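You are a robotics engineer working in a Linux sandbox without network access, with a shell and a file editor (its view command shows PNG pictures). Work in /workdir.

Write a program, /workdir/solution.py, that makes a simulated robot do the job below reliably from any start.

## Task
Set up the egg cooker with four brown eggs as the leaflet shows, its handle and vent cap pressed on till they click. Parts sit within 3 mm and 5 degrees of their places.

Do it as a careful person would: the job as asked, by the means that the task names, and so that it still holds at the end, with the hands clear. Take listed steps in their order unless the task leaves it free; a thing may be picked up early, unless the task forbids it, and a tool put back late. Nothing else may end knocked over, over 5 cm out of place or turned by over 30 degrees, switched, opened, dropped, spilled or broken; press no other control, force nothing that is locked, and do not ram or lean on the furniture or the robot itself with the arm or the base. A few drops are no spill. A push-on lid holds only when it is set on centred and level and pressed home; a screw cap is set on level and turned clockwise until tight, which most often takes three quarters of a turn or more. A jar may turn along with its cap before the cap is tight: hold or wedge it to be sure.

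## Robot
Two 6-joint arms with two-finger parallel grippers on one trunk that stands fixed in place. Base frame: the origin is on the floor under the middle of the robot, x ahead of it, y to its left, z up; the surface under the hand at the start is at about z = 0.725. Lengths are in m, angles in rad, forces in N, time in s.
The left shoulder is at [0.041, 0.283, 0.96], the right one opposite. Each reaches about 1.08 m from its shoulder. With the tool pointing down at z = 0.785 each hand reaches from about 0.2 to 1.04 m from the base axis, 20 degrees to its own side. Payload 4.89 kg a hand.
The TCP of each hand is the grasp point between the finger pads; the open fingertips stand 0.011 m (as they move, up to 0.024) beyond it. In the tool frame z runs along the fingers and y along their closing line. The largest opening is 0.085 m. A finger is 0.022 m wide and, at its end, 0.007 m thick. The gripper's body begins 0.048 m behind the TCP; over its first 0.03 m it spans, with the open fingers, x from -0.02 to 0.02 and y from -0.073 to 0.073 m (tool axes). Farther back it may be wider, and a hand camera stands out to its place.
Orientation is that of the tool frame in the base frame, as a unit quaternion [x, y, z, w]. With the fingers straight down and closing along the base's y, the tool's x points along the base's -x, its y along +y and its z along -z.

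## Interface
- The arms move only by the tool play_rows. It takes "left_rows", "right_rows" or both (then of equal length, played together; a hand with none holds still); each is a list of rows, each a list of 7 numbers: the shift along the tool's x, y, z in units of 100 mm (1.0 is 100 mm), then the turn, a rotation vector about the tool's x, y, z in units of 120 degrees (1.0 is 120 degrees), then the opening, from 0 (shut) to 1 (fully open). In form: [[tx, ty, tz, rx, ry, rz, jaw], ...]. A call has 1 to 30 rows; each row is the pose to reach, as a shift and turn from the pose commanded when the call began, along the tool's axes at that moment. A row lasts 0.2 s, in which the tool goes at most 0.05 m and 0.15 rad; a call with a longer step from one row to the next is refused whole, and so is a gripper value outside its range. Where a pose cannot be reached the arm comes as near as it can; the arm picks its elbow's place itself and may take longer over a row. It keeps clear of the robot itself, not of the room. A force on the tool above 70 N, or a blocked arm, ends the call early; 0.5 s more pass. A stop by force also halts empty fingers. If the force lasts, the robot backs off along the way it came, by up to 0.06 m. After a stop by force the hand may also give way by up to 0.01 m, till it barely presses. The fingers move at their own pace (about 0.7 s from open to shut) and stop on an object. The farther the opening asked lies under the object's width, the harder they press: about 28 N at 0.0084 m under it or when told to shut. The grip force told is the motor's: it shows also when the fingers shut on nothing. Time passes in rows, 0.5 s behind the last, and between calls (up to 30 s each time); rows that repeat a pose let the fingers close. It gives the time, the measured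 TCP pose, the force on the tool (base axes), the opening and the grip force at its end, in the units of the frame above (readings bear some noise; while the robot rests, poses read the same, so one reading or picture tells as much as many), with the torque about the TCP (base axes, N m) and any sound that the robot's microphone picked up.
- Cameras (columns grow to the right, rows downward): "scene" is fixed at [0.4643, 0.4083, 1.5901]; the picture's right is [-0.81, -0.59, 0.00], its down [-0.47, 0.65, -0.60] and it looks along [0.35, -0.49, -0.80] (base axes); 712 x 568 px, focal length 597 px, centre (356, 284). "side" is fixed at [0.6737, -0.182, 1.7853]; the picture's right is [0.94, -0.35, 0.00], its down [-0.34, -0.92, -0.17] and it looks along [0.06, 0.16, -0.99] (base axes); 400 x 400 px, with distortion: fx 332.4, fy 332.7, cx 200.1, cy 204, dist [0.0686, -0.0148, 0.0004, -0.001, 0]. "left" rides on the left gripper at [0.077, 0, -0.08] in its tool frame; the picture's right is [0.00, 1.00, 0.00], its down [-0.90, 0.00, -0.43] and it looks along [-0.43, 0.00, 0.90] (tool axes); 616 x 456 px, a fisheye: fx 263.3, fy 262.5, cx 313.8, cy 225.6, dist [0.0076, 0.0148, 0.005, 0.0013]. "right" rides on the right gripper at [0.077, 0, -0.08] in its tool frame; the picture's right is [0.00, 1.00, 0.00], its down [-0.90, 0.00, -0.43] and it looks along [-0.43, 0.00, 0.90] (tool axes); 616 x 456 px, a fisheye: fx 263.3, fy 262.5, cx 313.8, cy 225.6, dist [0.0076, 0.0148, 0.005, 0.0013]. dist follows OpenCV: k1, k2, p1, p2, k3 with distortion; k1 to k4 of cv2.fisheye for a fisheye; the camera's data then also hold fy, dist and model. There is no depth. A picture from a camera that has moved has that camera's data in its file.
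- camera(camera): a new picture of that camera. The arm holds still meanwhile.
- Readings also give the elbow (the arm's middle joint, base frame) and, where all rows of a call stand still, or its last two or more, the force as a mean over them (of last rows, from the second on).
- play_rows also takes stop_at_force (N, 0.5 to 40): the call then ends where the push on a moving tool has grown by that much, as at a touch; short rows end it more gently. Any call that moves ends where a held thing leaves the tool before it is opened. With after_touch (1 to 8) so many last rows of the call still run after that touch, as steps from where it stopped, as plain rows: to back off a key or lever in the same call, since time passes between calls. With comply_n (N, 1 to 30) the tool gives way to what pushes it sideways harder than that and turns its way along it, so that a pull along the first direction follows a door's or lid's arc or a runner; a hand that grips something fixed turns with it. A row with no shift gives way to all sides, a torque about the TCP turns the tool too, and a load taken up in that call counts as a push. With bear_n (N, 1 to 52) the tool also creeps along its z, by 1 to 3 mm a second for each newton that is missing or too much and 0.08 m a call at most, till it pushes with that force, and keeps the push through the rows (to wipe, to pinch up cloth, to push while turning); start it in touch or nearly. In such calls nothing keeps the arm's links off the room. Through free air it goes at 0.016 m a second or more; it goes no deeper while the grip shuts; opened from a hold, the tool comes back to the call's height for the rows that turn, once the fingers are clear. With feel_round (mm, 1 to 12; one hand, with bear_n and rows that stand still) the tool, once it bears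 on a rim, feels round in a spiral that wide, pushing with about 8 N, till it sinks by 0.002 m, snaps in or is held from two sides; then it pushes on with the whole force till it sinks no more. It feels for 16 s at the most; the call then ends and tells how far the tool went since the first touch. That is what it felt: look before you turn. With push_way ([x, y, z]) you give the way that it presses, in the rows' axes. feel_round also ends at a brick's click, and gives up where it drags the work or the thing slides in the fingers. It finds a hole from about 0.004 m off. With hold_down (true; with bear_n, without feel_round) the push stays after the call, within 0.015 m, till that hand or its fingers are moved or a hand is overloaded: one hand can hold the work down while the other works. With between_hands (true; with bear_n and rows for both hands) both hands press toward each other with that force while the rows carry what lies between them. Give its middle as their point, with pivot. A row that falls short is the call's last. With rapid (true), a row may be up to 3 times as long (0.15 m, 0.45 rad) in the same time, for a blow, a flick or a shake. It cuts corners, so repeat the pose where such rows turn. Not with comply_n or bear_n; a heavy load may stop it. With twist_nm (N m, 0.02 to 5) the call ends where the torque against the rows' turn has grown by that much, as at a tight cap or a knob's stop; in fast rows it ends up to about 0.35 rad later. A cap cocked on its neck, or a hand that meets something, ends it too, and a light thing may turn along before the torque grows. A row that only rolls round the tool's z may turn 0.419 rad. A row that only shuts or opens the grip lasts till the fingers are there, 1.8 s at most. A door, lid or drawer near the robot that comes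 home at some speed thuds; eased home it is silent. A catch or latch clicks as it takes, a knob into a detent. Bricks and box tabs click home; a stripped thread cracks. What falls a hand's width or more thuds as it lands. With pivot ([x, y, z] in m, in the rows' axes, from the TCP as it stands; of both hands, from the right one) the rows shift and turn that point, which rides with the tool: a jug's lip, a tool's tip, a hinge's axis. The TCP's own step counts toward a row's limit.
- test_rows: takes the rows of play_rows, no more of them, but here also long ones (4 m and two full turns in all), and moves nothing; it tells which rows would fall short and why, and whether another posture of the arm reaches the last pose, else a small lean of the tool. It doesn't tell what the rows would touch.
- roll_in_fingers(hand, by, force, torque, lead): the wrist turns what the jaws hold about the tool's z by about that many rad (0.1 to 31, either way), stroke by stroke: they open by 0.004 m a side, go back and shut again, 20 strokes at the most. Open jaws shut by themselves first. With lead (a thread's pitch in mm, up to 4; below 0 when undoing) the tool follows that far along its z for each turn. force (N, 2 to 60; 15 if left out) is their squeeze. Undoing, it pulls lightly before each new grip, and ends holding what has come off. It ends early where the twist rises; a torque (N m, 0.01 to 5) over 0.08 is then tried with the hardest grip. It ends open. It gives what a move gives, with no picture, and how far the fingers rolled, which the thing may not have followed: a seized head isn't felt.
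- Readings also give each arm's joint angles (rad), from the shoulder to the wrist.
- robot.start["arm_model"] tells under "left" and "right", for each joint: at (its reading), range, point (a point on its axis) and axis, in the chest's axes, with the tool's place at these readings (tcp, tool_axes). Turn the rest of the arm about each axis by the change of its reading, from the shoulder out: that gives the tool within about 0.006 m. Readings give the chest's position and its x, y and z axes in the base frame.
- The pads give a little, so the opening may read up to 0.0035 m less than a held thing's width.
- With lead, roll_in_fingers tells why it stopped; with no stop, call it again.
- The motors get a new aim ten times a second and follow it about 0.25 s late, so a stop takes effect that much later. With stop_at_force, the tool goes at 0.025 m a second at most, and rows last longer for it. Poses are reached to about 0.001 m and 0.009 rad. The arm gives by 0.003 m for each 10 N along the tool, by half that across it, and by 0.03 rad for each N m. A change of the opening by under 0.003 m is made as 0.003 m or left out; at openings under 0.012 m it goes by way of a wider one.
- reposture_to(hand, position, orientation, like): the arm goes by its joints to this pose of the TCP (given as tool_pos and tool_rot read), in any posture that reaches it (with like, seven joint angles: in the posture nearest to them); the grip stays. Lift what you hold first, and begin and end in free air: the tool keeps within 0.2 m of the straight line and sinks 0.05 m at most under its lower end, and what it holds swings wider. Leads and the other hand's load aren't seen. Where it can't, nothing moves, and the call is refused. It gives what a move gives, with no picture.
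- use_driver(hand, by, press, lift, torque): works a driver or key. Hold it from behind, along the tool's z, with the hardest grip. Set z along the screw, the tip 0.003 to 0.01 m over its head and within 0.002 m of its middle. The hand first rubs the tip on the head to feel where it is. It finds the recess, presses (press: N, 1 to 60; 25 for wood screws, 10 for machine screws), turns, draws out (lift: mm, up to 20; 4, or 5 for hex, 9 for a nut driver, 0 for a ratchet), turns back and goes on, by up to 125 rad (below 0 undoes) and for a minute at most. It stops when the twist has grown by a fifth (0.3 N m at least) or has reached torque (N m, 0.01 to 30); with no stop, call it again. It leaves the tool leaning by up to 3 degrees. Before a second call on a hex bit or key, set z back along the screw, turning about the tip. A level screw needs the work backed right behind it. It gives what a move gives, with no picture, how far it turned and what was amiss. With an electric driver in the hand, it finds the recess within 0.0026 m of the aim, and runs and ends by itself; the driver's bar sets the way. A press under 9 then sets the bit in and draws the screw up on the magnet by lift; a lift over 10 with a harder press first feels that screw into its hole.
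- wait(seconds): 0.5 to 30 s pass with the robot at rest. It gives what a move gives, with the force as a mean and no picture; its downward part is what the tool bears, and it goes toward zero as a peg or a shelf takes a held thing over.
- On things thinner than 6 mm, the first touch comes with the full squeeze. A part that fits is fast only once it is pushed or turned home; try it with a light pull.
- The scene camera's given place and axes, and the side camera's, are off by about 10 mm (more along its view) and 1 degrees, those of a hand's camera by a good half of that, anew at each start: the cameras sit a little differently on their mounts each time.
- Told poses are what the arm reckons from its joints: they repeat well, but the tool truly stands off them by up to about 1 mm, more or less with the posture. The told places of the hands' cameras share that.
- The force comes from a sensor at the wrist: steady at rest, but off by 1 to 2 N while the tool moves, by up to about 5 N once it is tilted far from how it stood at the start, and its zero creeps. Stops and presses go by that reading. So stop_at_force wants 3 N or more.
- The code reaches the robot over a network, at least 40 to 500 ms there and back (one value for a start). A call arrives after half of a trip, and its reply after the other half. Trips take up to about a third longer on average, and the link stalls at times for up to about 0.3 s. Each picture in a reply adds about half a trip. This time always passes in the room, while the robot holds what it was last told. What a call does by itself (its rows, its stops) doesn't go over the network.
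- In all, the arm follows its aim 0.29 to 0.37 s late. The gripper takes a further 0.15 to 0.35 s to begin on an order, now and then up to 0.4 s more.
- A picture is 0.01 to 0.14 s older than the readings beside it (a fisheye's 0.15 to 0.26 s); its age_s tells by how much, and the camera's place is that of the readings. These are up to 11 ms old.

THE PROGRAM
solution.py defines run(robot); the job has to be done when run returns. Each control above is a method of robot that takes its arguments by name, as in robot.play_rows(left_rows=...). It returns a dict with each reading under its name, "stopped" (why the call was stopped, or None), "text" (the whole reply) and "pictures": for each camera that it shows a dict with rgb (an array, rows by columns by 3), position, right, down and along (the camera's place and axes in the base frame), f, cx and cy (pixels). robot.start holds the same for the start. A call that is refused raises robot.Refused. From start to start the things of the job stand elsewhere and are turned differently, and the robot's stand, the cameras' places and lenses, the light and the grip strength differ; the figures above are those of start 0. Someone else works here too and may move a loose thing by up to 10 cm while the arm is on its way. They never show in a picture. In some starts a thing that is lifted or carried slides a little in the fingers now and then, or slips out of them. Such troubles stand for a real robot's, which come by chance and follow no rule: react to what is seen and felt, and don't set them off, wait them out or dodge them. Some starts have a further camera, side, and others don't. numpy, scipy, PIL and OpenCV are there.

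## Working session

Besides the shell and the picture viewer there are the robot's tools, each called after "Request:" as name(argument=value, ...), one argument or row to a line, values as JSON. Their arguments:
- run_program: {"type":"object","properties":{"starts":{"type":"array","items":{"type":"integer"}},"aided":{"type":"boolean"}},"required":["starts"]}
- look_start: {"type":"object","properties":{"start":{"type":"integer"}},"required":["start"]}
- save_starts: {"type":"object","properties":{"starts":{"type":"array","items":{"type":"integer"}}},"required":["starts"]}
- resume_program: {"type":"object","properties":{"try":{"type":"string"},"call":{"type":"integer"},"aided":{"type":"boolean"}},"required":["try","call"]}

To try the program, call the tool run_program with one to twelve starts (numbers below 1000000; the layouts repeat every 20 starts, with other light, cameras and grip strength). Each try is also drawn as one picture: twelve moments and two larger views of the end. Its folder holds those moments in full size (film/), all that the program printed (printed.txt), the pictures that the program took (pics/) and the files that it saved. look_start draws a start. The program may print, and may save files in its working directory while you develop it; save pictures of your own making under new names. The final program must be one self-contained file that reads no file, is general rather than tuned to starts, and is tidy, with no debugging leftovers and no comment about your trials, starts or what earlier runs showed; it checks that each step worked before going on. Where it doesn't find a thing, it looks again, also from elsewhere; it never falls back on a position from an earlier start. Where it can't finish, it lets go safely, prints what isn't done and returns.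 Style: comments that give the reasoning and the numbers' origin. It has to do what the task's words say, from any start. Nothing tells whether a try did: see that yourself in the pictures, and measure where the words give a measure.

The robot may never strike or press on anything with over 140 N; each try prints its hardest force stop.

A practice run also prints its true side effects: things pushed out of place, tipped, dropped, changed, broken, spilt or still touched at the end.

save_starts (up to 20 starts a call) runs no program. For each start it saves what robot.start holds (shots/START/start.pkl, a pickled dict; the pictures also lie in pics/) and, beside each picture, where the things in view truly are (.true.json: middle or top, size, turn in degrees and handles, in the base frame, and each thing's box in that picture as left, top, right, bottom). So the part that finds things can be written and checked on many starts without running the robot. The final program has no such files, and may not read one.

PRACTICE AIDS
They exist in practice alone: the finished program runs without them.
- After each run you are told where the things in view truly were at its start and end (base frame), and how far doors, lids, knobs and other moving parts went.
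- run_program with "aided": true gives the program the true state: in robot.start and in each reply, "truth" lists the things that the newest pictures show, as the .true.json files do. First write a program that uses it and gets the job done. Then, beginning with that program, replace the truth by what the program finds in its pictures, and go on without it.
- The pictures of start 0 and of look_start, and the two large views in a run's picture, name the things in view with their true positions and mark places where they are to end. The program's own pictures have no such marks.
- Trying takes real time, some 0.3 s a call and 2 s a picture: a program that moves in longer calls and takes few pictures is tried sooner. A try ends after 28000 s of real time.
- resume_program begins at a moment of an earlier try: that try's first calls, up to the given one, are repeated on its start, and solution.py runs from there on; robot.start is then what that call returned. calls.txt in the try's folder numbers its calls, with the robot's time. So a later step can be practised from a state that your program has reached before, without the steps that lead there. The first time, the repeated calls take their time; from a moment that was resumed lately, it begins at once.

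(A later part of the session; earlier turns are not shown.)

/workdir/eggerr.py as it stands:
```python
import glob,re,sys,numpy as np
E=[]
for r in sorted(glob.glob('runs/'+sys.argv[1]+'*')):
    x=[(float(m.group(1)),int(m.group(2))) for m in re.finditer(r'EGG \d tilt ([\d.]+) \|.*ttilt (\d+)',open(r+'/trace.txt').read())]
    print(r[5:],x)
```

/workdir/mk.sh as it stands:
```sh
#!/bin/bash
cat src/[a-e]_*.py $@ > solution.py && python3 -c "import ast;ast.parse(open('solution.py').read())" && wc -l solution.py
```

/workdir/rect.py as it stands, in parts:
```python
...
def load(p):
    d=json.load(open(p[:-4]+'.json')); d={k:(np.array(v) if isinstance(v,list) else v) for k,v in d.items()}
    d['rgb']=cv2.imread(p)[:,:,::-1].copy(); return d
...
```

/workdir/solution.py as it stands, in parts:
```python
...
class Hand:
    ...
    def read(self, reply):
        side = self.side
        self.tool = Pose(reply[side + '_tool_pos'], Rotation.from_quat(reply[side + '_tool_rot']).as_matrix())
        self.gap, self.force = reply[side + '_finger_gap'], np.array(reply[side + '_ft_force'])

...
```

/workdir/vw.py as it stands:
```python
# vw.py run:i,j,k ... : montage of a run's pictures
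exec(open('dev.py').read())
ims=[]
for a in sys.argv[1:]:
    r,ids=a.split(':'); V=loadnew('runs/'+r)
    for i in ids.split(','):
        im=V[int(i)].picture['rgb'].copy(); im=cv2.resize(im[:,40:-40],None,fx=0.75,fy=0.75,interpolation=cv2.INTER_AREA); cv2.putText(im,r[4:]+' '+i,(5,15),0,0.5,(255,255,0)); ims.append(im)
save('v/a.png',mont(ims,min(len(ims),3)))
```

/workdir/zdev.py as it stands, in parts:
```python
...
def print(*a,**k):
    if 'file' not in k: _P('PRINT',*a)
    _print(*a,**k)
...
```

Request:
run_program(
  starts=[67,68,69,70,71,72,73,74,75,76,77,78],
  aided=true,
)

```text
start 67: the program ran to its end; ended at 436 s after 285 calls; force stops 0; side effects: none; picture: runs/027_start67/film.png
truly, at the start (base frame, m): egg cooker base middle [0.827, -0.039, 0.757], turned -92.0 degrees; egg rack middle [0.88, 0.176, 0.745], turned -96.0 degrees; brown egg middle [0.694, 0.245, 0.767], turned -96.0 degrees; brown egg middle [0.768, 0.237, 0.767], turned -96.0 degrees; brown egg middle [0.685, 0.171, 0.767], turned -96.0 degrees; brown egg middle [0.76, 0.162, 0.767], turned -96.0 degrees; dome lid middle [0.868, -0.313, 0.786], turned -107.0 degrees; rack handle middle [0.737, -0.211, 0.769], turned -107.0 degrees; steam vent cap middle [0.705, -0.316, 0.745], turned -107.0 degrees; grey prep board middle [0.81, -0.296, 0.735], turned -107.0 degrees; white prep board middle [0.806, 0.195, 0.741], turned -96.0 degrees; yellow beaker middle [0.885, -0.55, 0.769], turned -90.0 degrees; green beaker middle [0.98, -0.505, 0.769], turned -90.0 degrees
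truly, at the end (base frame, m): egg cooker base middle [0.782, -0.043, 0.757], turned -95.0 degrees; egg rack middle [0.782, -0.043, 0.787], turned -95.0 degrees; brown egg middle [0.811, -0.077, 0.809], turned -147.0 degrees; brown egg middle [0.748, -0.072, 0.809], turned -57.0 degrees; brown egg middle [0.816, -0.014, 0.809], turned -61.0 degrees; brown egg middle [0.754, -0.009, 0.809], turned -147.0 degrees; dome lid middle [0.782, -0.043, 0.834], turned -107.0 degrees; rack handle middle [0.782, -0.043, 0.823], turned -107.0 degrees; steam vent cap middle [0.782, -0.043, 0.891], turned -106.0 degrees; grey prep board middle [0.81, -0.296, 0.735], turned -107.0 degrees; white prep board middle [0.806, 0.195, 0.741], turned -96.0 degrees; yellow beaker middle [0.885, -0.55, 0.769], turned -90.0 degrees
The egg cooker is set up.

start 68: the program ran to its end; ended at 524 s after 273 calls; force stops 0; side effects: none; picture: runs/027_start68/film.png
truly, at the start (base frame, m): egg cooker base middle [0.876, -0.045, 0.757], turned -92.0 degrees; egg rack middle [0.877, 0.184, 0.745], turned -104.0 degrees; brown egg middle [0.702, 0.277, 0.767], turned -104.0 degrees; brown egg middle [0.775, 0.259, 0.767], turned -104.0 degrees; brown egg middle [0.684, 0.204, 0.767], turned -104.0 degrees; brown egg middle [0.757, 0.186, 0.767], turned -104.0 degrees; dome lid middle [0.861, -0.289, 0.786], turned -84.0 degrees; rack handle middle [0.701, -0.245, 0.769], turned -84.0 degrees; steam vent cap middle [0.712, -0.355, 0.745], turned -84.0 degrees; grey prep board middle [0.802, -0.295, 0.735], turned -84.0 degrees; white prep board middle [0.807, 0.212, 0.741], turned -104.0 degrees; yellow beaker middle [0.885, -0.55, 0.769], turned -90.0 degrees
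truly, at the end (base frame, m): egg cooker base middle [0.779, -0.044, 0.757], turned -91.0 degrees; egg rack middle [0.78, -0.045, 0.787], turned -91.0 degrees; brown egg middle [0.811, -0.077, 0.809], turned -150.0 degrees; brown egg middle [0.748, -0.013, 0.809], turned -150.0 degrees; brown egg middle [0.811, -0.013, 0.809], turned -59.0 degrees; brown egg middle [0.748, -0.076, 0.809], turned -60.0 degrees; dome lid middle [0.779, -0.044, 0.834], turned -84.0 degrees; rack handle middle [0.78, -0.045, 0.823], turned -83.0 degrees; steam vent cap middle [0.779, -0.044, 0.891], turned -84.0 degrees; grey prep board middle [0.802, -0.295, 0.735], turned -84.0 degrees; white prep board middle [0.807, 0.212, 0.741], turned -104.0 degrees; yellow beaker middle [0.885, -0.55, 0.769], turned -90.0 degrees
The egg cooker is set up.

start 69: the program ran to its end; ended at 401 s after 266 calls; force stops 0; side effects: none; picture: runs/027_start69/film.png
truly, at the start (base frame, m): egg cooker base middle [0.782, -0.05, 0.757], turned -99.0 degrees; egg rack middle [0.839, 0.18, 0.745], turned -86.0 degrees; brown egg middle [0.644, 0.213, 0.767], turned -86.0 degrees; brown egg middle [0.719, 0.219, 0.767], turned -86.0 degrees; brown egg middle [0.649, 0.139, 0.767], turned -86.0 degrees; brown egg middle [0.724, 0.144, 0.767], turned -86.0 degrees; dome lid middle [0.875, -0.328, 0.786], turned -92.0 degrees; rack handle middle [0.722, -0.263, 0.769], turned -92.0 degrees; steam vent cap middle [0.719, -0.373, 0.745], turned -92.0 degrees; white prep board middle [0.764, 0.185, 0.741], turned -86.0 degrees; grey prep board middle [0.815, -0.326, 0.735], turned -92.0 degrees
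truly, at the end (base frame, m): egg cooker base middle [0.782, -0.05, 0.757], turned -99.0 degrees; egg rack middle [0.783, -0.051, 0.787], turned -99.0 degrees; brown egg middle [0.82, -0.025, 0.809], turned -50.0 degrees; brown egg middle [0.81, -0.087, 0.809], turned -141.0 degrees; brown egg middle [0.747, -0.077, 0.809], turned -51.0 degrees; brown egg middle [0.757, -0.015, 0.809], turned -141.0 degrees; dome lid middle [0.783, -0.05, 0.834], turned -91.0 degrees; rack handle middle [0.783, -0.051, 0.823], turned -92.0 degrees; steam vent cap middle [0.783, -0.05, 0.891], turned -92.0 degrees; white prep board middle [0.764, 0.185, 0.741], turned -86.0 degrees; grey prep board middle [0.815, -0.326, 0.735], turned -92.0 degrees; yellow beaker middle [0.885, -0.55, 0.769], turned -90.0 degrees
The egg cooker is set up.

start 70: the program ran to its end; ended at 495 s after 277 calls; force stops 0; side effects: none; picture: runs/027_start70/film.png
truly, at the start (base frame, m): egg cooker base middle [0.776, -0.037, 0.757], turned -68.0 degrees; egg rack middle [0.876, 0.233, 0.745], turned -83.0 degrees; brown egg middle [0.679, 0.256, 0.767], turned -83.0 degrees; brown egg middle [0.754, 0.265, 0.767], turned -83.0 degrees; brown egg middle [0.689, 0.181, 0.767], turned -83.0 degrees; brown egg middle [0.763, 0.191, 0.767], turned -83.0 degrees; dome lid middle [0.829, -0.281, 0.786], turned -85.0 degrees; rack handle middle [0.669, -0.235, 0.769], turned -85.0 degrees; steam vent cap middle [0.679, -0.345, 0.745], turned -85.0 degrees; grey prep board middle [0.77, -0.287, 0.735], turned -85.0 degrees; white prep board middle [0.801, 0.234, 0.741], turned -83.0 degrees
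truly, at the end (base frame, m): egg cooker base middle [0.776, -0.037, 0.757], turned -68.0 degrees; egg rack middle [0.778, -0.037, 0.787], turned -67.0 degrees; brown egg middle [0.795, 0.004, 0.809], turned -15.0 degrees; brown egg middle [0.819, -0.054, 0.809], turned -105.0 degrees; brown egg middle [0.736, -0.02, 0.809], turned -105.0 degrees; brown egg middle [0.761, -0.078, 0.809], turned -15.0 degrees; dome lid middle [0.776, -0.037, 0.834], turned -84.0 degrees; rack handle middle [0.778, -0.037, 0.823], turned -84.0 degrees; steam vent cap middle [0.776, -0.037, 0.891], turned -86.0 degrees; grey prep board middle [0.77, -0.287, 0.735], turned -85.0 degrees; white prep board middle [0.801, 0.234, 0.741], turned -83.0 degrees; yellow beaker middle [0.885, -0.55, 0.769], turned -90.0 degrees
The egg cooker is set up.

start 71: the program ran to its end; ended at 459 s after 286 calls; force stops 0; side effects: none; picture: runs/027_start71/film.png
truly, at the start (base frame, m): egg cooker base middle [0.788, -0.055, 0.757], turned -99.0 degrees; egg rack middle [0.884, 0.181, 0.745], turned -87.0 degrees; brown egg middle [0.689, 0.217, 0.767], turned -87.0 degrees; brown egg middle [0.764, 0.221, 0.767], turned -87.0 degrees; brown egg middle [0.693, 0.142, 0.767], turned -87.0 degrees; brown egg middle [0.768, 0.146, 0.767], turned -87.0 degrees; dome lid middle [0.835, -0.323, 0.786], turned -102.0 degrees; rack handle middle [0.696, -0.233, 0.769], turned -102.0 degrees; steam vent cap middle [0.673, -0.34, 0.745], turned -102.0 degrees; white prep board middle [0.808, 0.186, 0.741], turned -87.0 degrees; grey prep board middle [0.777, -0.311, 0.735], turned -102.0 degrees
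truly, at the end (base frame, m): egg cooker base middle [0.774, -0.056, 0.757], turned -99.0 degrees; egg rack middle [0.775, -0.056, 0.787], turned -100.0 degrees; brown egg middle [0.749, -0.019, 0.809], turned -142.0 degrees; brown egg middle [0.738, -0.082, 0.809], turned -52.0 degrees; brown egg middle [0.811, -0.03, 0.809], turned -52.0 degrees; brown egg middle [0.8, -0.092, 0.809], turned -142.0 degrees; dome lid middle [0.774, -0.056, 0.834], turned -103.0 degrees; rack handle middle [0.775, -0.056, 0.823], turned -102.0 degrees; steam vent cap middle [0.774, -0.056, 0.891], turned -102.0 degrees; grey prep board middle [0.777, -0.311, 0.735], turned -102.0 degrees; white prep board middle [0.808, 0.186, 0.741], turned -87.0 degrees; yellow beaker middle [0.885, -0.55, 0.769], turned -90.0 degrees
lid onto the base: the lid is no longer where it was seen
The egg cooker is set up.

start 72: the program ran to its end; ended at 514 s after 284 calls; force stops 0; side effects: none; picture: runs/027_start72/film.png
truly, at the start (base frame, m): egg cooker base middle [0.758, -0.076, 0.757], turned -87.0 degrees; egg rack middle [0.837, 0.187, 0.745], turned -88.0 degrees; brown egg middle [0.642, 0.227, 0.767], turned -88.0 degrees; brown egg middle [0.717, 0.23, 0.767], turned -88.0 degrees; brown egg middle [0.645, 0.152, 0.767], turned -88.0 degrees; brown egg middle [0.72, 0.155, 0.767], turned -88.0 degrees; dome lid middle [0.861, -0.303, 0.786], turned -91.0 degrees; rack handle middle [0.706, -0.241, 0.769], turned -91.0 degrees; steam vent cap middle [0.705, -0.351, 0.745], turned -91.0 degrees; grey prep board middle [0.801, -0.302, 0.735], turned -91.0 degrees; white prep board middle [0.761, 0.194, 0.741], turned -88.0 degrees; yellow beaker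 middle [0.885, -0.55, 0.769], turned -90.0 degrees
truly, at the end (base frame, m): egg cooker base middle [0.758, -0.076, 0.757], turned -87.0 degrees; egg rack middle [0.758, -0.076, 0.787], turned -87.0 degrees; brown egg middle [0.788, -0.042, 0.809], turned -40.0 degrees; brown egg middle [0.791, -0.105, 0.809], turned -130.0 degrees; brown egg middle [0.728, -0.109, 0.809], turned -40.0 degrees; brown egg middle [0.725, -0.046, 0.809], turned -130.0 degrees; dome lid middle [0.759, -0.076, 0.834], turned -91.0 degrees; rack handle middle [0.758, -0.076, 0.823], turned -91.0 degrees; steam vent cap middle [0.759, -0.076, 0.891], turned 122.0 degrees; white prep board middle [0.761, 0.194, 0.741], turned -88.0 degrees; grey prep board middle [0.801, -0.302, 0.735], turned -91.0 degrees; yellow beaker middle [0.885, -0.55, 0.769], turned -90.0 degrees
The cap has fallen over.
The egg cooker is set up.

start 73: the program ran to its end; ended at 546 s after 298 calls; force stops 0; side effects: none; picture: runs/027_start73/film.png
truly, at the start (base frame, m): egg cooker base middle [0.759, -0.054, 0.757], turned -63.0 degrees; egg rack middle [0.845, 0.184, 0.745], turned -95.0 degrees; brown egg middle [0.657, 0.247, 0.767], turned -95.0 degrees; brown egg middle [0.732, 0.241, 0.767], turned -95.0 degrees; brown egg middle [0.651, 0.172, 0.767], turned -95.0 degrees; brown egg middle [0.726, 0.166, 0.767], turned -95.0 degrees; dome lid middle [0.88, -0.321, 0.786], turned -90.0 degrees; rack handle middle [0.725, -0.262, 0.769], turned -90.0 degrees; steam vent cap middle [0.725, -0.372, 0.745], turned -90.0 degrees; white prep board middle [0.771, 0.2, 0.741], turned -95.0 degrees
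truly, at the end (base frame, m): egg cooker base middle [0.759, -0.054, 0.757], turned -63.0 degrees; egg rack middle [0.76, -0.054, 0.787], turned -64.0 degrees; brown egg middle [0.775, -0.012, 0.809], turned -23.0 degrees; brown egg middle [0.802, -0.068, 0.809], turned -113.0 degrees; brown egg middle [0.746, -0.096, 0.809], turned -22.0 degrees; brown egg middle [0.718, -0.04, 0.809], turned -113.0 degrees; dome lid middle [0.759, -0.053, 0.834], turned -90.0 degrees; rack handle middle [0.76, -0.054, 0.823], turned -98.0 degrees; steam vent cap middle [0.759, -0.053, 0.891], turned -90.0 degrees; white prep board middle [0.771, 0.2, 0.741], turned -95.0 degrees; grey prep board middle [0.82, -0.321, 0.735], turned -90.0 degrees; yellow beaker middle [0.885, -0.55, 0.769], turned -90.0 degrees
rack into the base: the rack slipped out of the fingers
The egg cooker is set up.

start 74: the program ran to its end; ended at 569 s after 289 calls; force stops 0; side effects: none; picture: runs/027_start74/film.png
truly, at the start (base frame, m): egg cooker base middle [0.854, -0.05, 0.757], turned -92.0 degrees; egg rack middle [0.878, 0.212, 0.745], turned -97.0 degrees; brown egg middle [0.693, 0.284, 0.767], turned -97.0 degrees; brown egg middle [0.767, 0.275, 0.767], turned -97.0 degrees; brown egg middle [0.683, 0.21, 0.767], turned -97.0 degrees; brown egg middle [0.758, 0.2, 0.767], turned -97.0 degrees; dome lid middle [0.88, -0.296, 0.786], turned -86.0 degrees; rack handle middle [0.721, -0.246, 0.769], turned -86.0 degrees; steam vent cap middle [0.729, -0.356, 0.745], turned -86.0 degrees; white prep board middle [0.805, 0.232, 0.741], turned -97.0 degrees; grey prep board middle [0.82, -0.3, 0.735], turned -86.0 degrees
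truly, at the end (base frame, m): egg cooker base middle [0.778, -0.055, 0.757], turned -99.0 degrees; egg rack middle [0.778, -0.055, 0.787], turned -99.0 degrees; brown egg middle [0.814, -0.028, 0.809], turned -65.0 degrees; brown egg middle [0.752, -0.019, 0.809], turned -151.0 degrees; brown egg middle [0.804, -0.091, 0.809], turned -152.0 degrees; brown egg middle [0.742, -0.081, 0.809], turned -64.0 degrees; dome lid middle [0.778, -0.055, 0.834], turned -85.0 degrees; rack handle middle [0.778, -0.055, 0.823], turned -86.0 degrees; steam vent cap middle [0.778, -0.055, 0.891], turned -86.0 degrees; white prep board middle [0.805, 0.232, 0.741], turned -97.0 degrees; grey prep board middle [0.82, -0.3, 0.735], turned -86.0 degrees; yellow beaker middle [0.885, -0.55, 0.769], turned -90.0 degrees
The egg cooker is set up.

start 75: the program ran to its end; ended at 529 s after 285 calls; force stops 0; side effects: none; picture: runs/027_start75/film.png
truly, at the start (base frame, m): egg cooker base middle [0.809, -0.021, 0.757], turned -88.0 degrees; egg rack middle [0.815, 0.22, 0.745], turned -92.0 degrees; brown egg middle [0.625, 0.275, 0.767], turned -92.0 degrees; brown egg middle [0.7, 0.272, 0.767], turned -92.0 degrees; brown egg middle [0.622, 0.2, 0.767], turned -92.0 degrees; brown egg middle [0.697, 0.197, 0.767], turned -92.0 degrees; dome lid middle [0.881, -0.328, 0.786], turned -87.0 degrees; rack handle middle [0.723, -0.277, 0.769], turned -87.0 degrees; steam vent cap middle [0.729, -0.387, 0.745], turned -87.0 degrees; white prep board middle [0.741, 0.233, 0.741], turned -92.0 degrees; grey prep board middle [0.821, -0.332, 0.735], turned -87.0 degrees
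truly, at the end (base frame, m): egg cooker base middle [0.794, -0.021, 0.757], turned -87.0 degrees; egg rack middle [0.794, -0.021, 0.787], turned -87.0 degrees; brown egg middle [0.764, -0.054, 0.809], turned -49.0 degrees; brown egg middle [0.761, 0.009, 0.809], turned -139.0 degrees; brown egg middle [0.824, 0.012, 0.809], turned -52.0 degrees; brown egg middle [0.827, -0.051, 0.809], turned -143.0 degrees; dome lid middle [0.793, -0.021, 0.834], turned -86.0 degrees; rack handle middle [0.794, -0.021, 0.823], turned -87.0 degrees; steam vent cap middle [0.793, -0.021, 0.891], turned -80.0 degrees; white prep board middle [0.741, 0.233, 0.741], turned -92.0 degrees; grey prep board middle [0.821, -0.332, 0.735], turned -87.0 degrees; yellow beaker middle [0.885, -0.55, 0.769], turned -90.0 degrees
vent cap onto the lid: the cap slipped out of the fingers
The egg cooker is set up.

start 76: the program ran to its end; ended at 509 s after 273 calls; force stops 0; side effects: none; picture: runs/027_start76/film.png
truly, at the start (base frame, m): egg cooker base middle [0.799, -0.017, 0.757], turned -93.0 degrees; egg rack middle [0.85, 0.206, 0.745], turned -99.0 degrees; brown egg middle [0.667, 0.283, 0.767], turned -99.0 degrees; brown egg middle [0.742, 0.271, 0.767], turned -99.0 degrees; brown egg middle [0.656, 0.208, 0.767], turned -99.0 degrees; brown egg middle [0.73, 0.197, 0.767], turned -99.0 degrees; dome lid middle [0.868, -0.279, 0.786], turned -82.0 degrees; rack handle middle [0.706, -0.24, 0.769], turned -82.0 degrees; steam vent cap middle [0.721, -0.349, 0.745], turned -82.0 degrees; white prep board middle [0.778, 0.227, 0.741], turned -99.0 degrees; grey prep board middle [0.808, -0.287, 0.735], turned -82.0 degrees
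truly, at the end (base frame, m): egg cooker base middle [0.799, -0.017, 0.757], turned -93.0 degrees; egg rack middle [0.799, -0.017, 0.787], turned -94.0 degrees; brown egg middle [0.833, 0.012, 0.809], turned -58.0 degrees; brown egg middle [0.829, -0.05, 0.809], turned -149.0 degrees; brown egg middle [0.766, -0.046, 0.809], turned -59.0 degrees; brown egg middle [0.77, 0.016, 0.809], turned -149.0 degrees; dome lid middle [0.799, -0.017, 0.834], turned -82.0 degrees; rack handle middle [0.799, -0.017, 0.823], turned -83.0 degrees; steam vent cap middle [0.799, -0.017, 0.891], turned -82.0 degrees; white prep board middle [0.778, 0.227, 0.741], turned -99.0 degrees; grey prep board middle [0.808, -0.287, 0.735], turned -82.0 degrees; yellow beaker middle [0.885, -0.55, 0.769], turned -90.0 degrees
The egg cooker is set up.

start 77: the program ran to its end; ended at 423 s after 273 calls; force stops 0; side effects: none; picture: runs/027_start77/film.png
truly, at the start (base frame, m): egg cooker base middle [0.864, -0.015, 0.757], turned -80.0 degrees; egg rack middle [0.895, 0.236, 0.745], turned -91.0 degrees; brown egg middle [0.703, 0.287, 0.767], turned -91.0 degrees; brown egg middle [0.778, 0.286, 0.767], turned -91.0 degrees; brown egg middle [0.702, 0.212, 0.767], turned -91.0 degrees; brown egg middle [0.777, 0.211, 0.767], turned -91.0 degrees; dome lid middle [0.811, -0.304, 0.786], turned -89.0 degrees; rack handle middle [0.655, -0.246, 0.769], turned -89.0 degrees; steam vent cap middle [0.657, -0.356, 0.745], turned -89.0 degrees; grey prep board middle [0.751, -0.305, 0.735], turned -89.0 degrees; white prep board middle [0.82, 0.248, 0.741], turned -91.0 degrees; yellow beaker middle [0.885, -0.55, 0.769], turned -90.0 degrees; green beaker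 middle [0.98, -0.505, 0.769], turned -90.0 degrees
truly, at the end (base frame, m): egg cooker base middle [0.798, -0.018, 0.757], turned -81.0 degrees; egg rack middle [0.799, -0.017, 0.787], turned -82.0 degrees; brown egg middle [0.772, -0.053, 0.809], turned -42.0 degrees; brown egg middle [0.835, -0.044, 0.809], turned -132.0 degrees; brown egg middle [0.826, 0.018, 0.809], turned -37.0 degrees; brown egg middle [0.763, 0.009, 0.809], turned -128.0 degrees; dome lid middle [0.798, -0.018, 0.834], turned -89.0 degrees; rack handle middle [0.799, -0.017, 0.823], turned -89.0 degrees; steam vent cap middle [0.798, -0.018, 0.891], turned -89.0 degrees; grey prep board middle [0.751, -0.305, 0.735], turned -89.0 degrees; white prep board middle [0.82, 0.247, 0.741], turned -91.0 degrees; yellow beaker middle [0.885, -0.55, 0.769], turned -90.0 degrees
The egg cooker is set up.

start 78: the program ran to its end; ended at 421 s after 278 calls; force stops 0; side effects: none; picture: runs/027_start78/film.png
truly, at the start (base frame, m): egg cooker base middle [0.839, -0.091, 0.757], turned -82.0 degrees; egg rack middle [0.854, 0.205, 0.745], turned -80.0 degrees; brown egg middle [0.656, 0.22, 0.767], turned -80.0 degrees; brown egg middle [0.73, 0.232, 0.767], turned -80.0 degrees; brown egg middle [0.669, 0.146, 0.767], turned -80.0 degrees; brown egg middle [0.743, 0.158, 0.767], turned -80.0 degrees; dome lid middle [0.826, -0.35, 0.786], turned -82.0 degrees; rack handle middle [0.664, -0.312, 0.769], turned -82.0 degrees; steam vent cap middle [0.679, -0.421, 0.745], turned -82.0 degrees; white prep board middle [0.779, 0.202, 0.741], turned -80.0 degrees; grey prep board middle [0.766, -0.358, 0.735], turned -82.0 degrees; yellow beaker middle [0.885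, -0.55, 0.769], turned -90.0 degrees
truly, at the end (base frame, m): egg cooker base middle [0.747, -0.09, 0.757], turned -82.0 degrees; egg rack middle [0.748, -0.091, 0.787], turned -81.0 degrees; brown egg middle [0.712, -0.065, 0.809], turned -116.0 degrees; brown egg middle [0.784, -0.117, 0.809], turned -116.0 degrees; brown egg middle [0.722, -0.127, 0.809], turned -25.0 degrees; brown egg middle [0.774, -0.055, 0.809], turned -26.0 degrees; dome lid middle [0.747, -0.092, 0.834], turned -82.0 degrees; rack handle middle [0.748, -0.091, 0.823], turned -80.0 degrees; steam vent cap middle [0.747, -0.092, 0.891], turned -81.0 degrees; grey prep board middle [0.766, -0.358, 0.735], turned -82.0 degrees; white prep board middle [0.779, 0.202, 0.741], turned -80.0 degrees; yellow beaker middle [0.885, -0.55, 0.769], turned -90.0 degrees
The egg cooker is set up.
```

```bash
cd /workdir; python3 eggerr.py 027; cat > t49.py <<'EOF'
import pickle,glob,sys,numpy as np
for run in sys.argv[1:]:
    L=pickle.load(open('runs/'+run+'/log.pkl','rb')); last={}
    for i,e in enumerate(L):
        for t in e['truth'] or []:
            if t['name'] in('steam vent cap','dome lid'):
                c=np.array(t['centre']); o=last.get(t['name'])
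                if o is not None and np.linalg.norm(o[0]-c)>0.003 and c[2]<0.8: print(run,t['name'],'between',o[2],o[3],'and',i,e['tag'],o[0],o[1],'->',c,t['tilt'])
                last[t['name']]=(c,t['tilt'],i,e['tag'])
EOF
python3 t49.py 027_start72 026_start22 024_start7 | head -20; grep -l 'cap has fallen' runs/01[2-69]*/printed.txt runs/020*/printed.txt runs/027*/printed.txt
```

```text
027_start67 [(0.5, 0), (1.2, 0), (1.0, 0), (2.0, 0)]
027_start68 [(1.6, 0), (1.0, 1), (0.0, 1), (1.5, 0)]
027_start69 [(1.8, 0), (2.1, 0), (0.3, 0), (2.0, 1)]
027_start70 [(0.4, 0), (1.4, 0), (0.7, 0), (1.0, 0)]
027_start71 [(0.1, 1), (0.8, 0), (1.2, 0), (1.3, 0)]
027_start72 [(2.0, 1), (1.0, 1), (0.9, 0), (1.2, 0)]
027_start73 [(0.3, 0), (1.0, 0), (0.8, 0), (0.9, 0)]
027_start74 [(0.2, 0), (0.8, 1), (0.1, 0), (0.2, 0)]
027_start75 [(0.8, 0), (0.9, 0), (1.6, 0), (0.8, 0)]
027_start76 [(0.9, 0), (1.3, 0), (0.3, 1), (1.2, 0)]
027_start77 [(1.0, 1), (1.4, 1), (0.2, 0), (0.9, 0)]
027_start78 [(0.5, 0), (1.2, 0), (1.8, 0), (1.9, 0)]
027_start72 steam vent cap between 82 put_cap and 83 put_cap [ 0.705 -0.351  0.745] 0 -> [ 0.76  -0.382  0.751] 110
026_start22 steam vent cap between 84 put_cap and 85 put_cap [ 0.667 -0.356  0.745] 0 -> [ 0.728 -0.386  0.745] 44
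026_start22 steam vent cap between 98 put_cap and 99 put_cap [ 0.728 -0.386  0.745] 44 -> [ 0.661 -0.15   0.737] 180
026_start22 steam vent cap between 109 put_cap and 110 put_cap [ 0.661 -0.15   0.737] 180 -> [ 0.803 -0.319  0.749] 90
024_start7 steam vent cap between 112 put_cap and 113 put_cap [ 0.705 -0.316  0.745] 0 -> [ 0.733 -0.268  0.749] 90
024_start7 steam vent cap between 121 put_cap and 122 put_cap [ 0.733 -0.268  0.749] 90 -> [ 1.009 -0.457  0.737] 180
runs/020_start61/printed.txt
runs/020_start65/printed.txt
runs/027_start72/printed.txt
```

```bash
cd /workdir; sed -n '/STEP put_cap/,/fallen over/p' runs/027_start72/trace.txt | sed -E 's/ +/ /g' | cut -c1-140 | head -24; python3 vw.py 027_start72:82,83,84 026_start22:84,85,86
```

```text
 414.8 STEP put_cap (0,) call 240
 416.6 play r 5 [800.6 -220.6 955.2] e [0.6 -0.6 0.2] F [-0.1 0.7 -0.1] gap 85.3 
 416.6 look #82 call 242 right [800.6 -220.6 955.2] yaw 0
 416.6 scan cap 82 [706 -352]0.77 [672 -208]0.28 [670 -382]0.28 [778 0]0.27 [920 -212]0.25
 421.1 play r 7 [706.5 -351.4 923.1] e [0.1 0.3 0.5] F [0.3 0.4 0.2] gap 70.0 
 426.4 play r 12 [707.0 -351.5 815.8] e [0.6 0.2 -0.7] F [0.4 0.6 0.3] gap 70.0 {'stop_at_force': 5} 
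 426.4 look #83 call 245 right [707.0 -351.5 815.8] yaw -46
 429.0 play r 7 [706.8 -351.5 816.0] e [0.4 0.2 -0.5] F [-0.3 0.5 -0.3] gap 70.0 {'stop_at_force': 5} 
 429.0 look #84 call 247 right [706.8 -351.5 816.0] yaw 0
 429.0 scan cap 84 [720 -342]0.03 [694 -358]0.02
 429.0 fit cap [84] sup 0.10 seen 0.82 [720.4 -341.7 733.1] lean[-0.0 -0.0] yaw 0.0 | err[-39.6 40.3 -5.9] ttilt 110 tyaw -39
 429.0 fit cap [84] sup 0.09 seen 0.83 [694.4 -357.8 733.0] lean[-0.0 -0.0] yaw 0.0 | err[-65.6 24.2 -6.0] ttilt 110 tyaw -39
 431.9 play r 7 [706.9 -351.4 816.2] e [0.5 0.3 -0.3] F [0.3 1.2 -0.1] gap 70.0 {'stop_at_force': 5} 
 431.9 look #85 call 249 right [706.9 -351.4 816.2] yaw 46
 431.9 FALLEN cap [83, 84, 85] sup 0.74 close 0.57 [770.4 -386.9 755.0] tilt 106.9 to 153.9| err[0.1 0.2 0.6] ttilt 110 tyaw -39
 431.9 PRINT The cap has fallen over.
```

View /workdir/v/a.png

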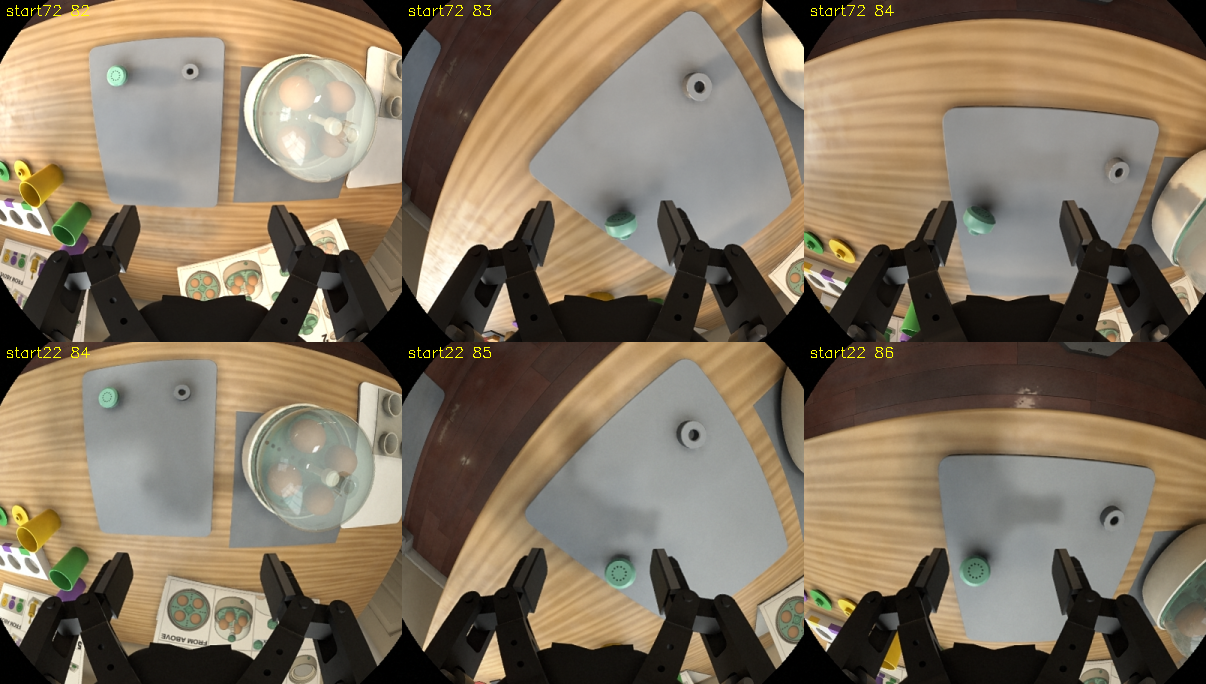

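```bash
cd /workdir; ./mk.sh; python3 - <<'EOF'
import ast,re
src=open('solution.py').read(); tree=ast.parse(src)
names=[n.name for n in ast.walk(tree) if isinstance(n,(ast.FunctionDef,ast.ClassDef))]
names+=[t.id for n in tree.body if isinstance(n,ast.Assign) for x in n.targets for t in ast.walk(x) if isinstance(t,ast.Name)]
names+=[a.asname or a.name for n in tree.body if isinstance(n,(ast.Import,ast.ImportFrom)) for a in n.names]
print('unused',[n for n in set(names) if len(re.findall(r'\b'+n+r'\b',src))<2 and not n.startswith('__')])
print([l for l in src.split('\n') if re.search(r'open\(|truth|pickle|trial[s ]|start \d|debug|TODO|earlier|\btried\b',l)])
EOF
sed -n '/def take_turn/,/def check_hold/p' solution.py
```

```text
1575 solution.py
unused []
['    trials = [(1 + 0j, 0j)]', '                    trials.append((a, s - (t - s) * inner / (outer - inner)))', '    for a, b in trials:', '# Where a part is tried in turn if it meets the rim: the fits have 1 to 1.5 mm of play, so the tries lie 1.4 mm apart.', "    if part is LID_PART:  # the wall's two faces are easily mistaken for each other, so nearby places are tried too", '        for k in np.union1d(best, (best + 12) % len(hits)):  # the two ends look much alike, so both ways are tried']
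    def take_turn(self, hand):
        self.park(self.right if hand is self.left else self.left)
        return hand

    def lookouts(self, hand, last):
        """Pictures to search in: from over the last sighting, then from all over the hand's half of the table."""
        if last is not None:
            yield self.look_from(hand, [*last.p[:2], TABLE + 0.2], 0, hand.FULL_OPENING)
        side = np.sign(hand.shoulder[1])
        for x, y, yaw in ((0.8, 0.22, 0), (0.8, 0.03, 0), (0.7, 0.35, -1.2), (0.68, 0.1, 1.2), (0.85, 0.38, 0)):
            yield self.look_from(hand, [x, side * y, TABLE + 0.23], side * yaw, hand.FULL_OPENING)

    @staticmethod
    def under(view):
        """The middle of the patch of table that a picture shows well."""
        return view.camera.p - 0.06 * view.tool.R[:, 0]

    def candidates(self, view, shape, height, least, count=4):
        """Likely places of a part that stands upright at that height."""
        hits = scan(view, shape, Pose([*self.under(view)[:2], height]), PATCH, count)
        return [pose for pose, score in hits if score > least]

    def fallen_candidates(self, view, part):
        """Likely poses of a part that has fallen over, no two at the same place."""
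        guesses = [guess for tilt in part.falls or part.propped for guess in part.fallen(self.under(view), tilt, 16)]
        hits = [hit for guess in guesses for hit in scan(view, part.shape, guess, PATCH, 6)]
        poses = []
        for pose, score in sorted(hits, key=lambda hit: -hit[1]):
            if score > part.score and all(apart(pose.at(part.middle), p.at(part.middle)) > 0.03 for p in poses):
                poses.append(pose)
        return poses

    # ------------------------------------------------------------ finding things

    def calibrate(self, hand, rack):
        """Finds how the hand's camera really sits (it is off by up to 15 mm), using the rack's dots."""
        views = [self.look_from(hand, rack.p + height * UP, yaw, hand.FULL_OPENING)
                 for yaw, height in ((0.9, 0.115), (-0.9, 0.1), (0, 0.085))]
        result = calibrate(views, hand.told_mount, rack)
        if result is None:
            raise Setback("the camera's views of the rack don't agree")
        hand.mount, hand.calibrated = result[0], True
        return result[1]

    def find_rack(self, hand):
        """The pose of the rack outside the base. The second search takes in a rack that leans on something."""
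        for thorough in (False, True):
            for view in self.lookouts(hand, self.seen.get('rack')):
                guesses = (self.fallen_candidates(view, RACK_PART)[:2] if thorough
                           else self.candidates(view, RACK, BOARD, RACK_PART.score, 2))
                for guess in guesses:
                    R = swing(UP, guess.axis) @ pointing_down()
                    self.go(hand, hand.within_reach(guess.at(0.115)), R)
                    close = hand.look()
                    if thorough:
                        guess = fit_outline([view, close], RACK, guess, 2 * LEANING, windows=(10, 6, 4, 2, 1)).pose
                    match = match_dots(close, guess, 0.1, 9)
                    if match is None:
                        continue
                    self.seen['rack'] = match[0]
                    rack = (fit_dots(close, match, 2 * LEANING + ANY_YAW) if hand.calibrated
                            else self.calibrate(hand, match[0]))
                    if rack is not None:
                        self.seen['rack'] = rack
                        return rack
        raise Unfinished("the rack can't be found")

    def inspect(self, hand, part, guess):
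        """A close look from several sides at a part thought to be near guess. Its pose, or None."""
        point, opening = guess.at(part.middle), part.opening + 0.02
        upright = guess if guess.tilt < TOPPLED else part.resting(point, 0)

        def look(yaw):
            tool = Pose(upright.at(part.grip) + 0.05 * UP, pointing_down(yaw))
            while self.clearance(tool, opening) < 0.005:
                tool = tool.shifted(0.01 * UP)
            return self.look_from(hand, tool.p, yaw, opening)

        aside = 0.8 * np.sign(hand.shoulder[1])
        views = [look(aside), look(0)]
        fits = [see_standing(part, views, upright)]
        doubtful = fits[0] is None or fits[0].support < part.support + 0.22 or fits[0].pose.tilt > part.lean_error
        if part.falls and doubtful:
            fits.append(see_fallen(part, views + [look(-aside)], point, self.clutter(guess)))
        best = max(filter(None, fits), key=lambda fit: fit.closeness, default=None)
        return best and best.pose

    def find(self, hand, part):
        """The pose of a part that is outside the cooker. The second search takes in parts that have fallen over."""
        for thorough in (False, True):
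            for view in self.lookouts(hand, self.seen.get(part.name)):
                guesses = list(filter(self.is_loose, self.candidates(view, part.shape, part.rests, part.score, 8)))[:4]
                if thorough:
                    guesses = list(filter(self.is_loose, self.fallen_candidates(view, part)))[:2] + guesses
                for guess in guesses:
                    pose = self.inspect(hand, part, guess)
                    # A fallen egg waits till last: then the tray is empty, and its cup faces the robot.
                    waits = part is EGG_PART and not thorough and len(self.filled) < 3
                    if pose and self.is_loose(pose) and not (waits and pose.tilt > TOPPLED):
                        self.seen[part.name] = pose
                        return pose
        raise Unfinished(f"the {part.name} can't be found")

    def is_loose(self, pose):
        return apart(pose.at(0.015), self.base.p) > BASE.radius

    def clutter(self, near=None):
        """What stands in the cooker; with near, also the cup or the base that may hide a part which is there."""
        things = [(EGG, Pose(self.cup(k)[0])) for k in self.filled]
        if near and self.base and self.is_loose(near):
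            things.append((BASE, self.base))
        if self.handle_in:
            things.append((HANDLE, Pose(self.rack.at(HANDLE_SEAT))))
            things += [(CUP, Pose(self.cup(k)[0])) for k in range(4) if near and apart(near.p, self.cup(k)[0]) < 0.015]
        return things

    def see_base(self, view, shape=BASE_RIM, others=(), search=False):
        """Updates the base's place from a picture. False if it isn't in view where expected (or, searching, at all)."""
        # Before its calibration a camera is off by up to 15 mm, in height too.
        spread, windows = (STANDING, (5, 3, 2, 1.2, 1)) if view.calibrated else (ANY_HEIGHT * 3, (14, 9, 5, 3, 2, 1))
        for guess in self.candidates(view, shape, TABLE, 0.2, 3) if search else [self.base]:
            fit = fit_outline([view], shape, guess, spread, others=others, windows=windows)
            if fit.support > 0.6 and fit.seen > 0.35:
                self.base = Pose([*fit.pose.p[:2], TABLE])
                return True
        return False

    def find_base(self, hand, shape):
        if self.base and self.see_base(self.look_from(hand, self.base.p + 0.16 * UP, 0, hand.FULL_OPENING), shape):
            return
        for view in self.lookouts(hand, self.base):
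            for guess in self.candidates(view, shape, TABLE, 0.3, 2):
                if self.see_base(self.look_from(hand, guess.p + 0.16 * UP), shape, search=True):
                    return
        raise Unfinished("the cooker's base can't be found")

    def read_button(self, hand):
        """The direction of the base's front, which the leaflet shows in line with a row of the rack's dots."""
        if self.button and apart(self.button[1].p, self.base.p) < 2.5 * MM:
            return self.button[0]
        for yaw in (0, 55 * DEG, -55 * DEG):
            # The button stands out from the wall, so it reads true only from straight in front.
            for _ in range(3):
                view = self.look_from(hand, self.base.p - 0.12 * heading(yaw) + 0.15 * UP, yaw, hand.FULL_OPENING)
                azimuth = button_azimuth(view, self.base) if self.see_base(view) else None
                if azimuth is None:
                    break
                if abs(wrap(azimuth + np.pi - yaw)) < 4 * DEG:
                    self.button = azimuth, self.base
                    return azimuth
                yaw = wrap(azimuth + np.pi)
        raise Setback("the base's button isn't to be seen")

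    def see_rack(self, view, reach=0.015):
        """Updates the pose of the rack in the base from a picture. False if too few of its dots show."""
        guess = self.rack or self.base.shifted(RACK_SEAT * UP)
        level = Pose([*guess.p[:2], TABLE + RACK_SEAT], turn(UP * guess.yaw))
        match = match_dots(view, level, reach, 5 if reach < 0.02 else 8)
        # With few dots in sight, height and tilt can't be told from the place, so they are taken as known.
        many = match is not None and len(match[1]) >= 10
        rack = fit_dots(view, match, (LEANING if many else STANDING) + ANY_YAW)
        if rack is None:
            return False
        if apart(rack.p, self.base.p) > 4 * MM:
            self.base = Pose([*rack.p[:2], TABLE])
        self.rack = rack
        return True

    def find_cooker(self, hand):
        """Looks down on the base with the rack in it. False if the rack isn't there."""
        for attempt in range(2):
            view = self.look_from(hand, [*self.base.p[:2], max(TABLE + 0.17, self.top + 0.036)], 0, hand.FULL_OPENING)
            if self.see_rack(view) and self.see_base(view):
                return True
            if attempt == 0:
                self.find_base(hand, BASE_RIM)
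        return False

    # ------------------------------------------------------------ picking up and setting down

    def take(self, hand, part, lift):
        """Finds a loose part and lifts it to z = lift, held so that the hand can stand it upright."""
        for _ in range(4):
            pose = self.find(hand, part)
            if pose.tilt < TOPPLED:
                return self.pick(hand, part, pose, 0, lift)
            print(f'The {part.name} has fallen over.')
            self.find_cooker(hand)
            spots = self.survey(hand)
            self.pick_fallen(hand, part, pose, lift + LEANING_ROOM)
            if -TOPPLED < hand.load.lean < 66 * DEG:  # leaning farther, the wrist would meet the table
                return hand.move(hand.within_reach(hand.aim.p), pointing_down(hand.yaw / 2))
            self.lay_down(hand, spots)
        raise Setback(f"the {part.name} can't be stood upright")

    def survey(self, hand):
        """Looks over the hand's side of the table. Notes where the lid stands, and gives free spots."""
        middle = hand.shoulder * [1, 0.7, 0] + [0.65, 0, TABLE + 0.27]
        view = self.look_from(hand, middle + [0.08, 0, 0], 0, hand.FULL_OPENING)
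        for lid in filter(self.is_loose, self.candidates(view, LID, BOARD, LID_PART.score, 1)):
            self.seen['lid'] = lid
        return clear_spots(view, middle)

    def pick(self, hand, part, pose, yaw, lift):
        """Takes a standing part, last seen at pose, and lifts its foot to z = lift."""
        axis = pose.axis if pose.tilt > 1.2 * DEG else UP
        for lean in np.arange(0, 25, 8) * DEG:  # leaning the fingers outward gains reach
            R = swing(UP, axis) @ pointing_down(yaw, lean)
            if hand.can_reach(Pose([*pose.p[:2], lift + part.grip], R)):
                break
        else:
            raise Unfinished(f'the {part.name} is out of reach')
        self.close_in(hand, part, pose, R)
        hand.move(hand.aim.p + 0.02 * axis, step=0.005)  # straight out of its holder first
        self.lift(hand, lift + part.shape.radius * np.sin(pose.tilt))  # its lower edge has to clear things too

    def pick_fallen(self, hand, part, pose, lift):
        """Takes a fallen part across its axis, with the hand leaning towards its top as far as there is room.

        Close to the cooker the fingers have to close along its wall, however the part lies, and the wrist leans away.
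        """
        ways = [bearing(pose.axis)] if pose.tilt < 160 * DEG else AROUND
        turns = [pointing_down(way, -lean * DEG) for lean in (45, 30, 15, 0) for way in ways]
        turns += [pointing_down(ways[0] + skew * DEG, lean * DEG)
                  for skew in (0, 180, 90, -90, 45, -45, 135, -135) for lean in (0, 12, 25) if skew or lean]
        grasps = [part.grasp(pose, R) for R in turns]

        def room(grasp):
            """The hand's clearance; a grasp counts as cramped too if the base would hide the part from the camera."""
            eye = (grasp.tool @ hand.mount).p - APPROACH * grasp.tool.axis
            hidden = self.is_loose(pose) and BASE.hides(self.base, eye, pose.at(part.middle)[None], 0)[0]
            return min(self.clearance(grasp.tool, grasp.opening), 2 * MM) - 0.01 * hidden

        best = max(map(room, grasps))
        grasps = sorted((grasp for grasp in grasps if room(grasp) > best - 6 * MM), key=room, reverse=True)
        self.misses += 1  # a grasp that has failed goes to the back of the row
        for grasp in np.roll(grasps, 1 - self.misses):
            if hand.can_reach(Pose([*grasp.tool.p[:2], lift + 0.03], grasp.tool.R), grasp.tool):
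                self.close_in(hand, part, pose, grasp.tool.R)
                self.misses = 0
                return self.lift(hand, lift)
        raise Unfinished(f'the {part.name} is out of reach')

    def lay_down(self, hand, spots):
        """Lays a fallen part on a free spot, as near upright as it will lie, and turned so that it is easy to take."""
        part, held = hand.load.part, hand.load.held
        for tilt, spot, yaw in product([*np.radians(part.falls), hand.load.home.tilt], spots, AROUND):
            axis = pointing_down(yaw) @ held.axis
            pose = part.resting(spot, tilt, bearing(axis))
            R = swing(axis, pose.axis) @ pointing_down(yaw)
            tools = Pose(pose.p - R @ held.p, R), part.grasp(pose, pointing_down(bearing(axis), -45 * DEG)).tool
            if (all(abs(tool_yaw(tool.R)) < 150 * DEG and self.clearance(tool, part.opening) > MM for tool in tools)
                    and all(hand.can_reach(Pose([*tool.p[:2], hand.aim.p[2]], tool.R), tool) for tool in tools)):
                break
        else:
            raise Setback(f'there is no room to turn the {part.name}')
        place = tools[0].p
        hand.move([*place[:2], hand.aim.p[2]], R, step=0.03)
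        too_soon = hand.move(place + 0.012 * UP, step=0.01, guard=4)
        if too_soon or not hand.move(place - 0.014 * UP, step=0.002, guard=3.5):  # the table is 8 mm under the boards
            raise Setback(f"the {part.name} didn't come down on the table")
        self.seen[part.name] = hand.carried
        self.release(hand, 0.04)

    def close_in(self, hand, part, pose, R):
        """Brings the open fingers round a part and grips it."""
        standing, grasp = pose.tilt < TOPPLED, part.grasp(pose, R)
        self.go(hand, grasp.tool.at(-APPROACH), R, grasp.opening)
        # The part may be moved at any time, so it is checked from just before it and again with the fingers round it.
        for first in (True, False):
            again = see(part, [hand.look()], pose, STANDING + (not standing) * ANY_YAW / 5, others=self.clutter(pose))
            if again is None or apart(again.p, pose.p) > 5 * MM:
                raise Setback(f'the {part.name} is no longer where it was seen')
            pose = self.seen[part.name] = again
            point = part.grasp(pose, R).tool.p
            if (first or apart(point, hand.tool.p) > 1.5 * MM) and hand.move(point, step=0.005, guard=4):
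                # Beside a fallen part a fingertip may well meet the ground or a board's edge just short of the goal.
                if standing or np.linalg.norm(point - hand.tool.p) > 8 * MM:
                    raise Setback(f'a finger touched something beside the {part.name}')
                hand.move(hand.aim.p + 2 * MM * UP)
                break
        self.grip(hand, part, pose)

    @staticmethod
    def grip(hand, part, pose):
        grasp = part.grasp(pose, hand.aim.R)
        hand.set_fingers(max(grasp.width - part.squeeze, 0))
        if abs(hand.gap - grasp.width) > 2.8 * MM:
            raise Setback(f'the fingers shut at {hand.gap / MM:.0f} mm, which is not the width of the {part.name}')
        held = hand.tool.inverse() @ pose
        held = held.shifted([0, -held.at(grasp.middle)[1], 0])  # the fingers centre what they shut on
        hand.load, hand.clicked = Load(part, held, hand.gap, hand.tool @ held), False

    @staticmethod
    def lift(hand, height):
        hand.rise(height + hand.tool.p[2] - hand.carried.p[2], step=0.012)

    def check_hold(self, hand):
```

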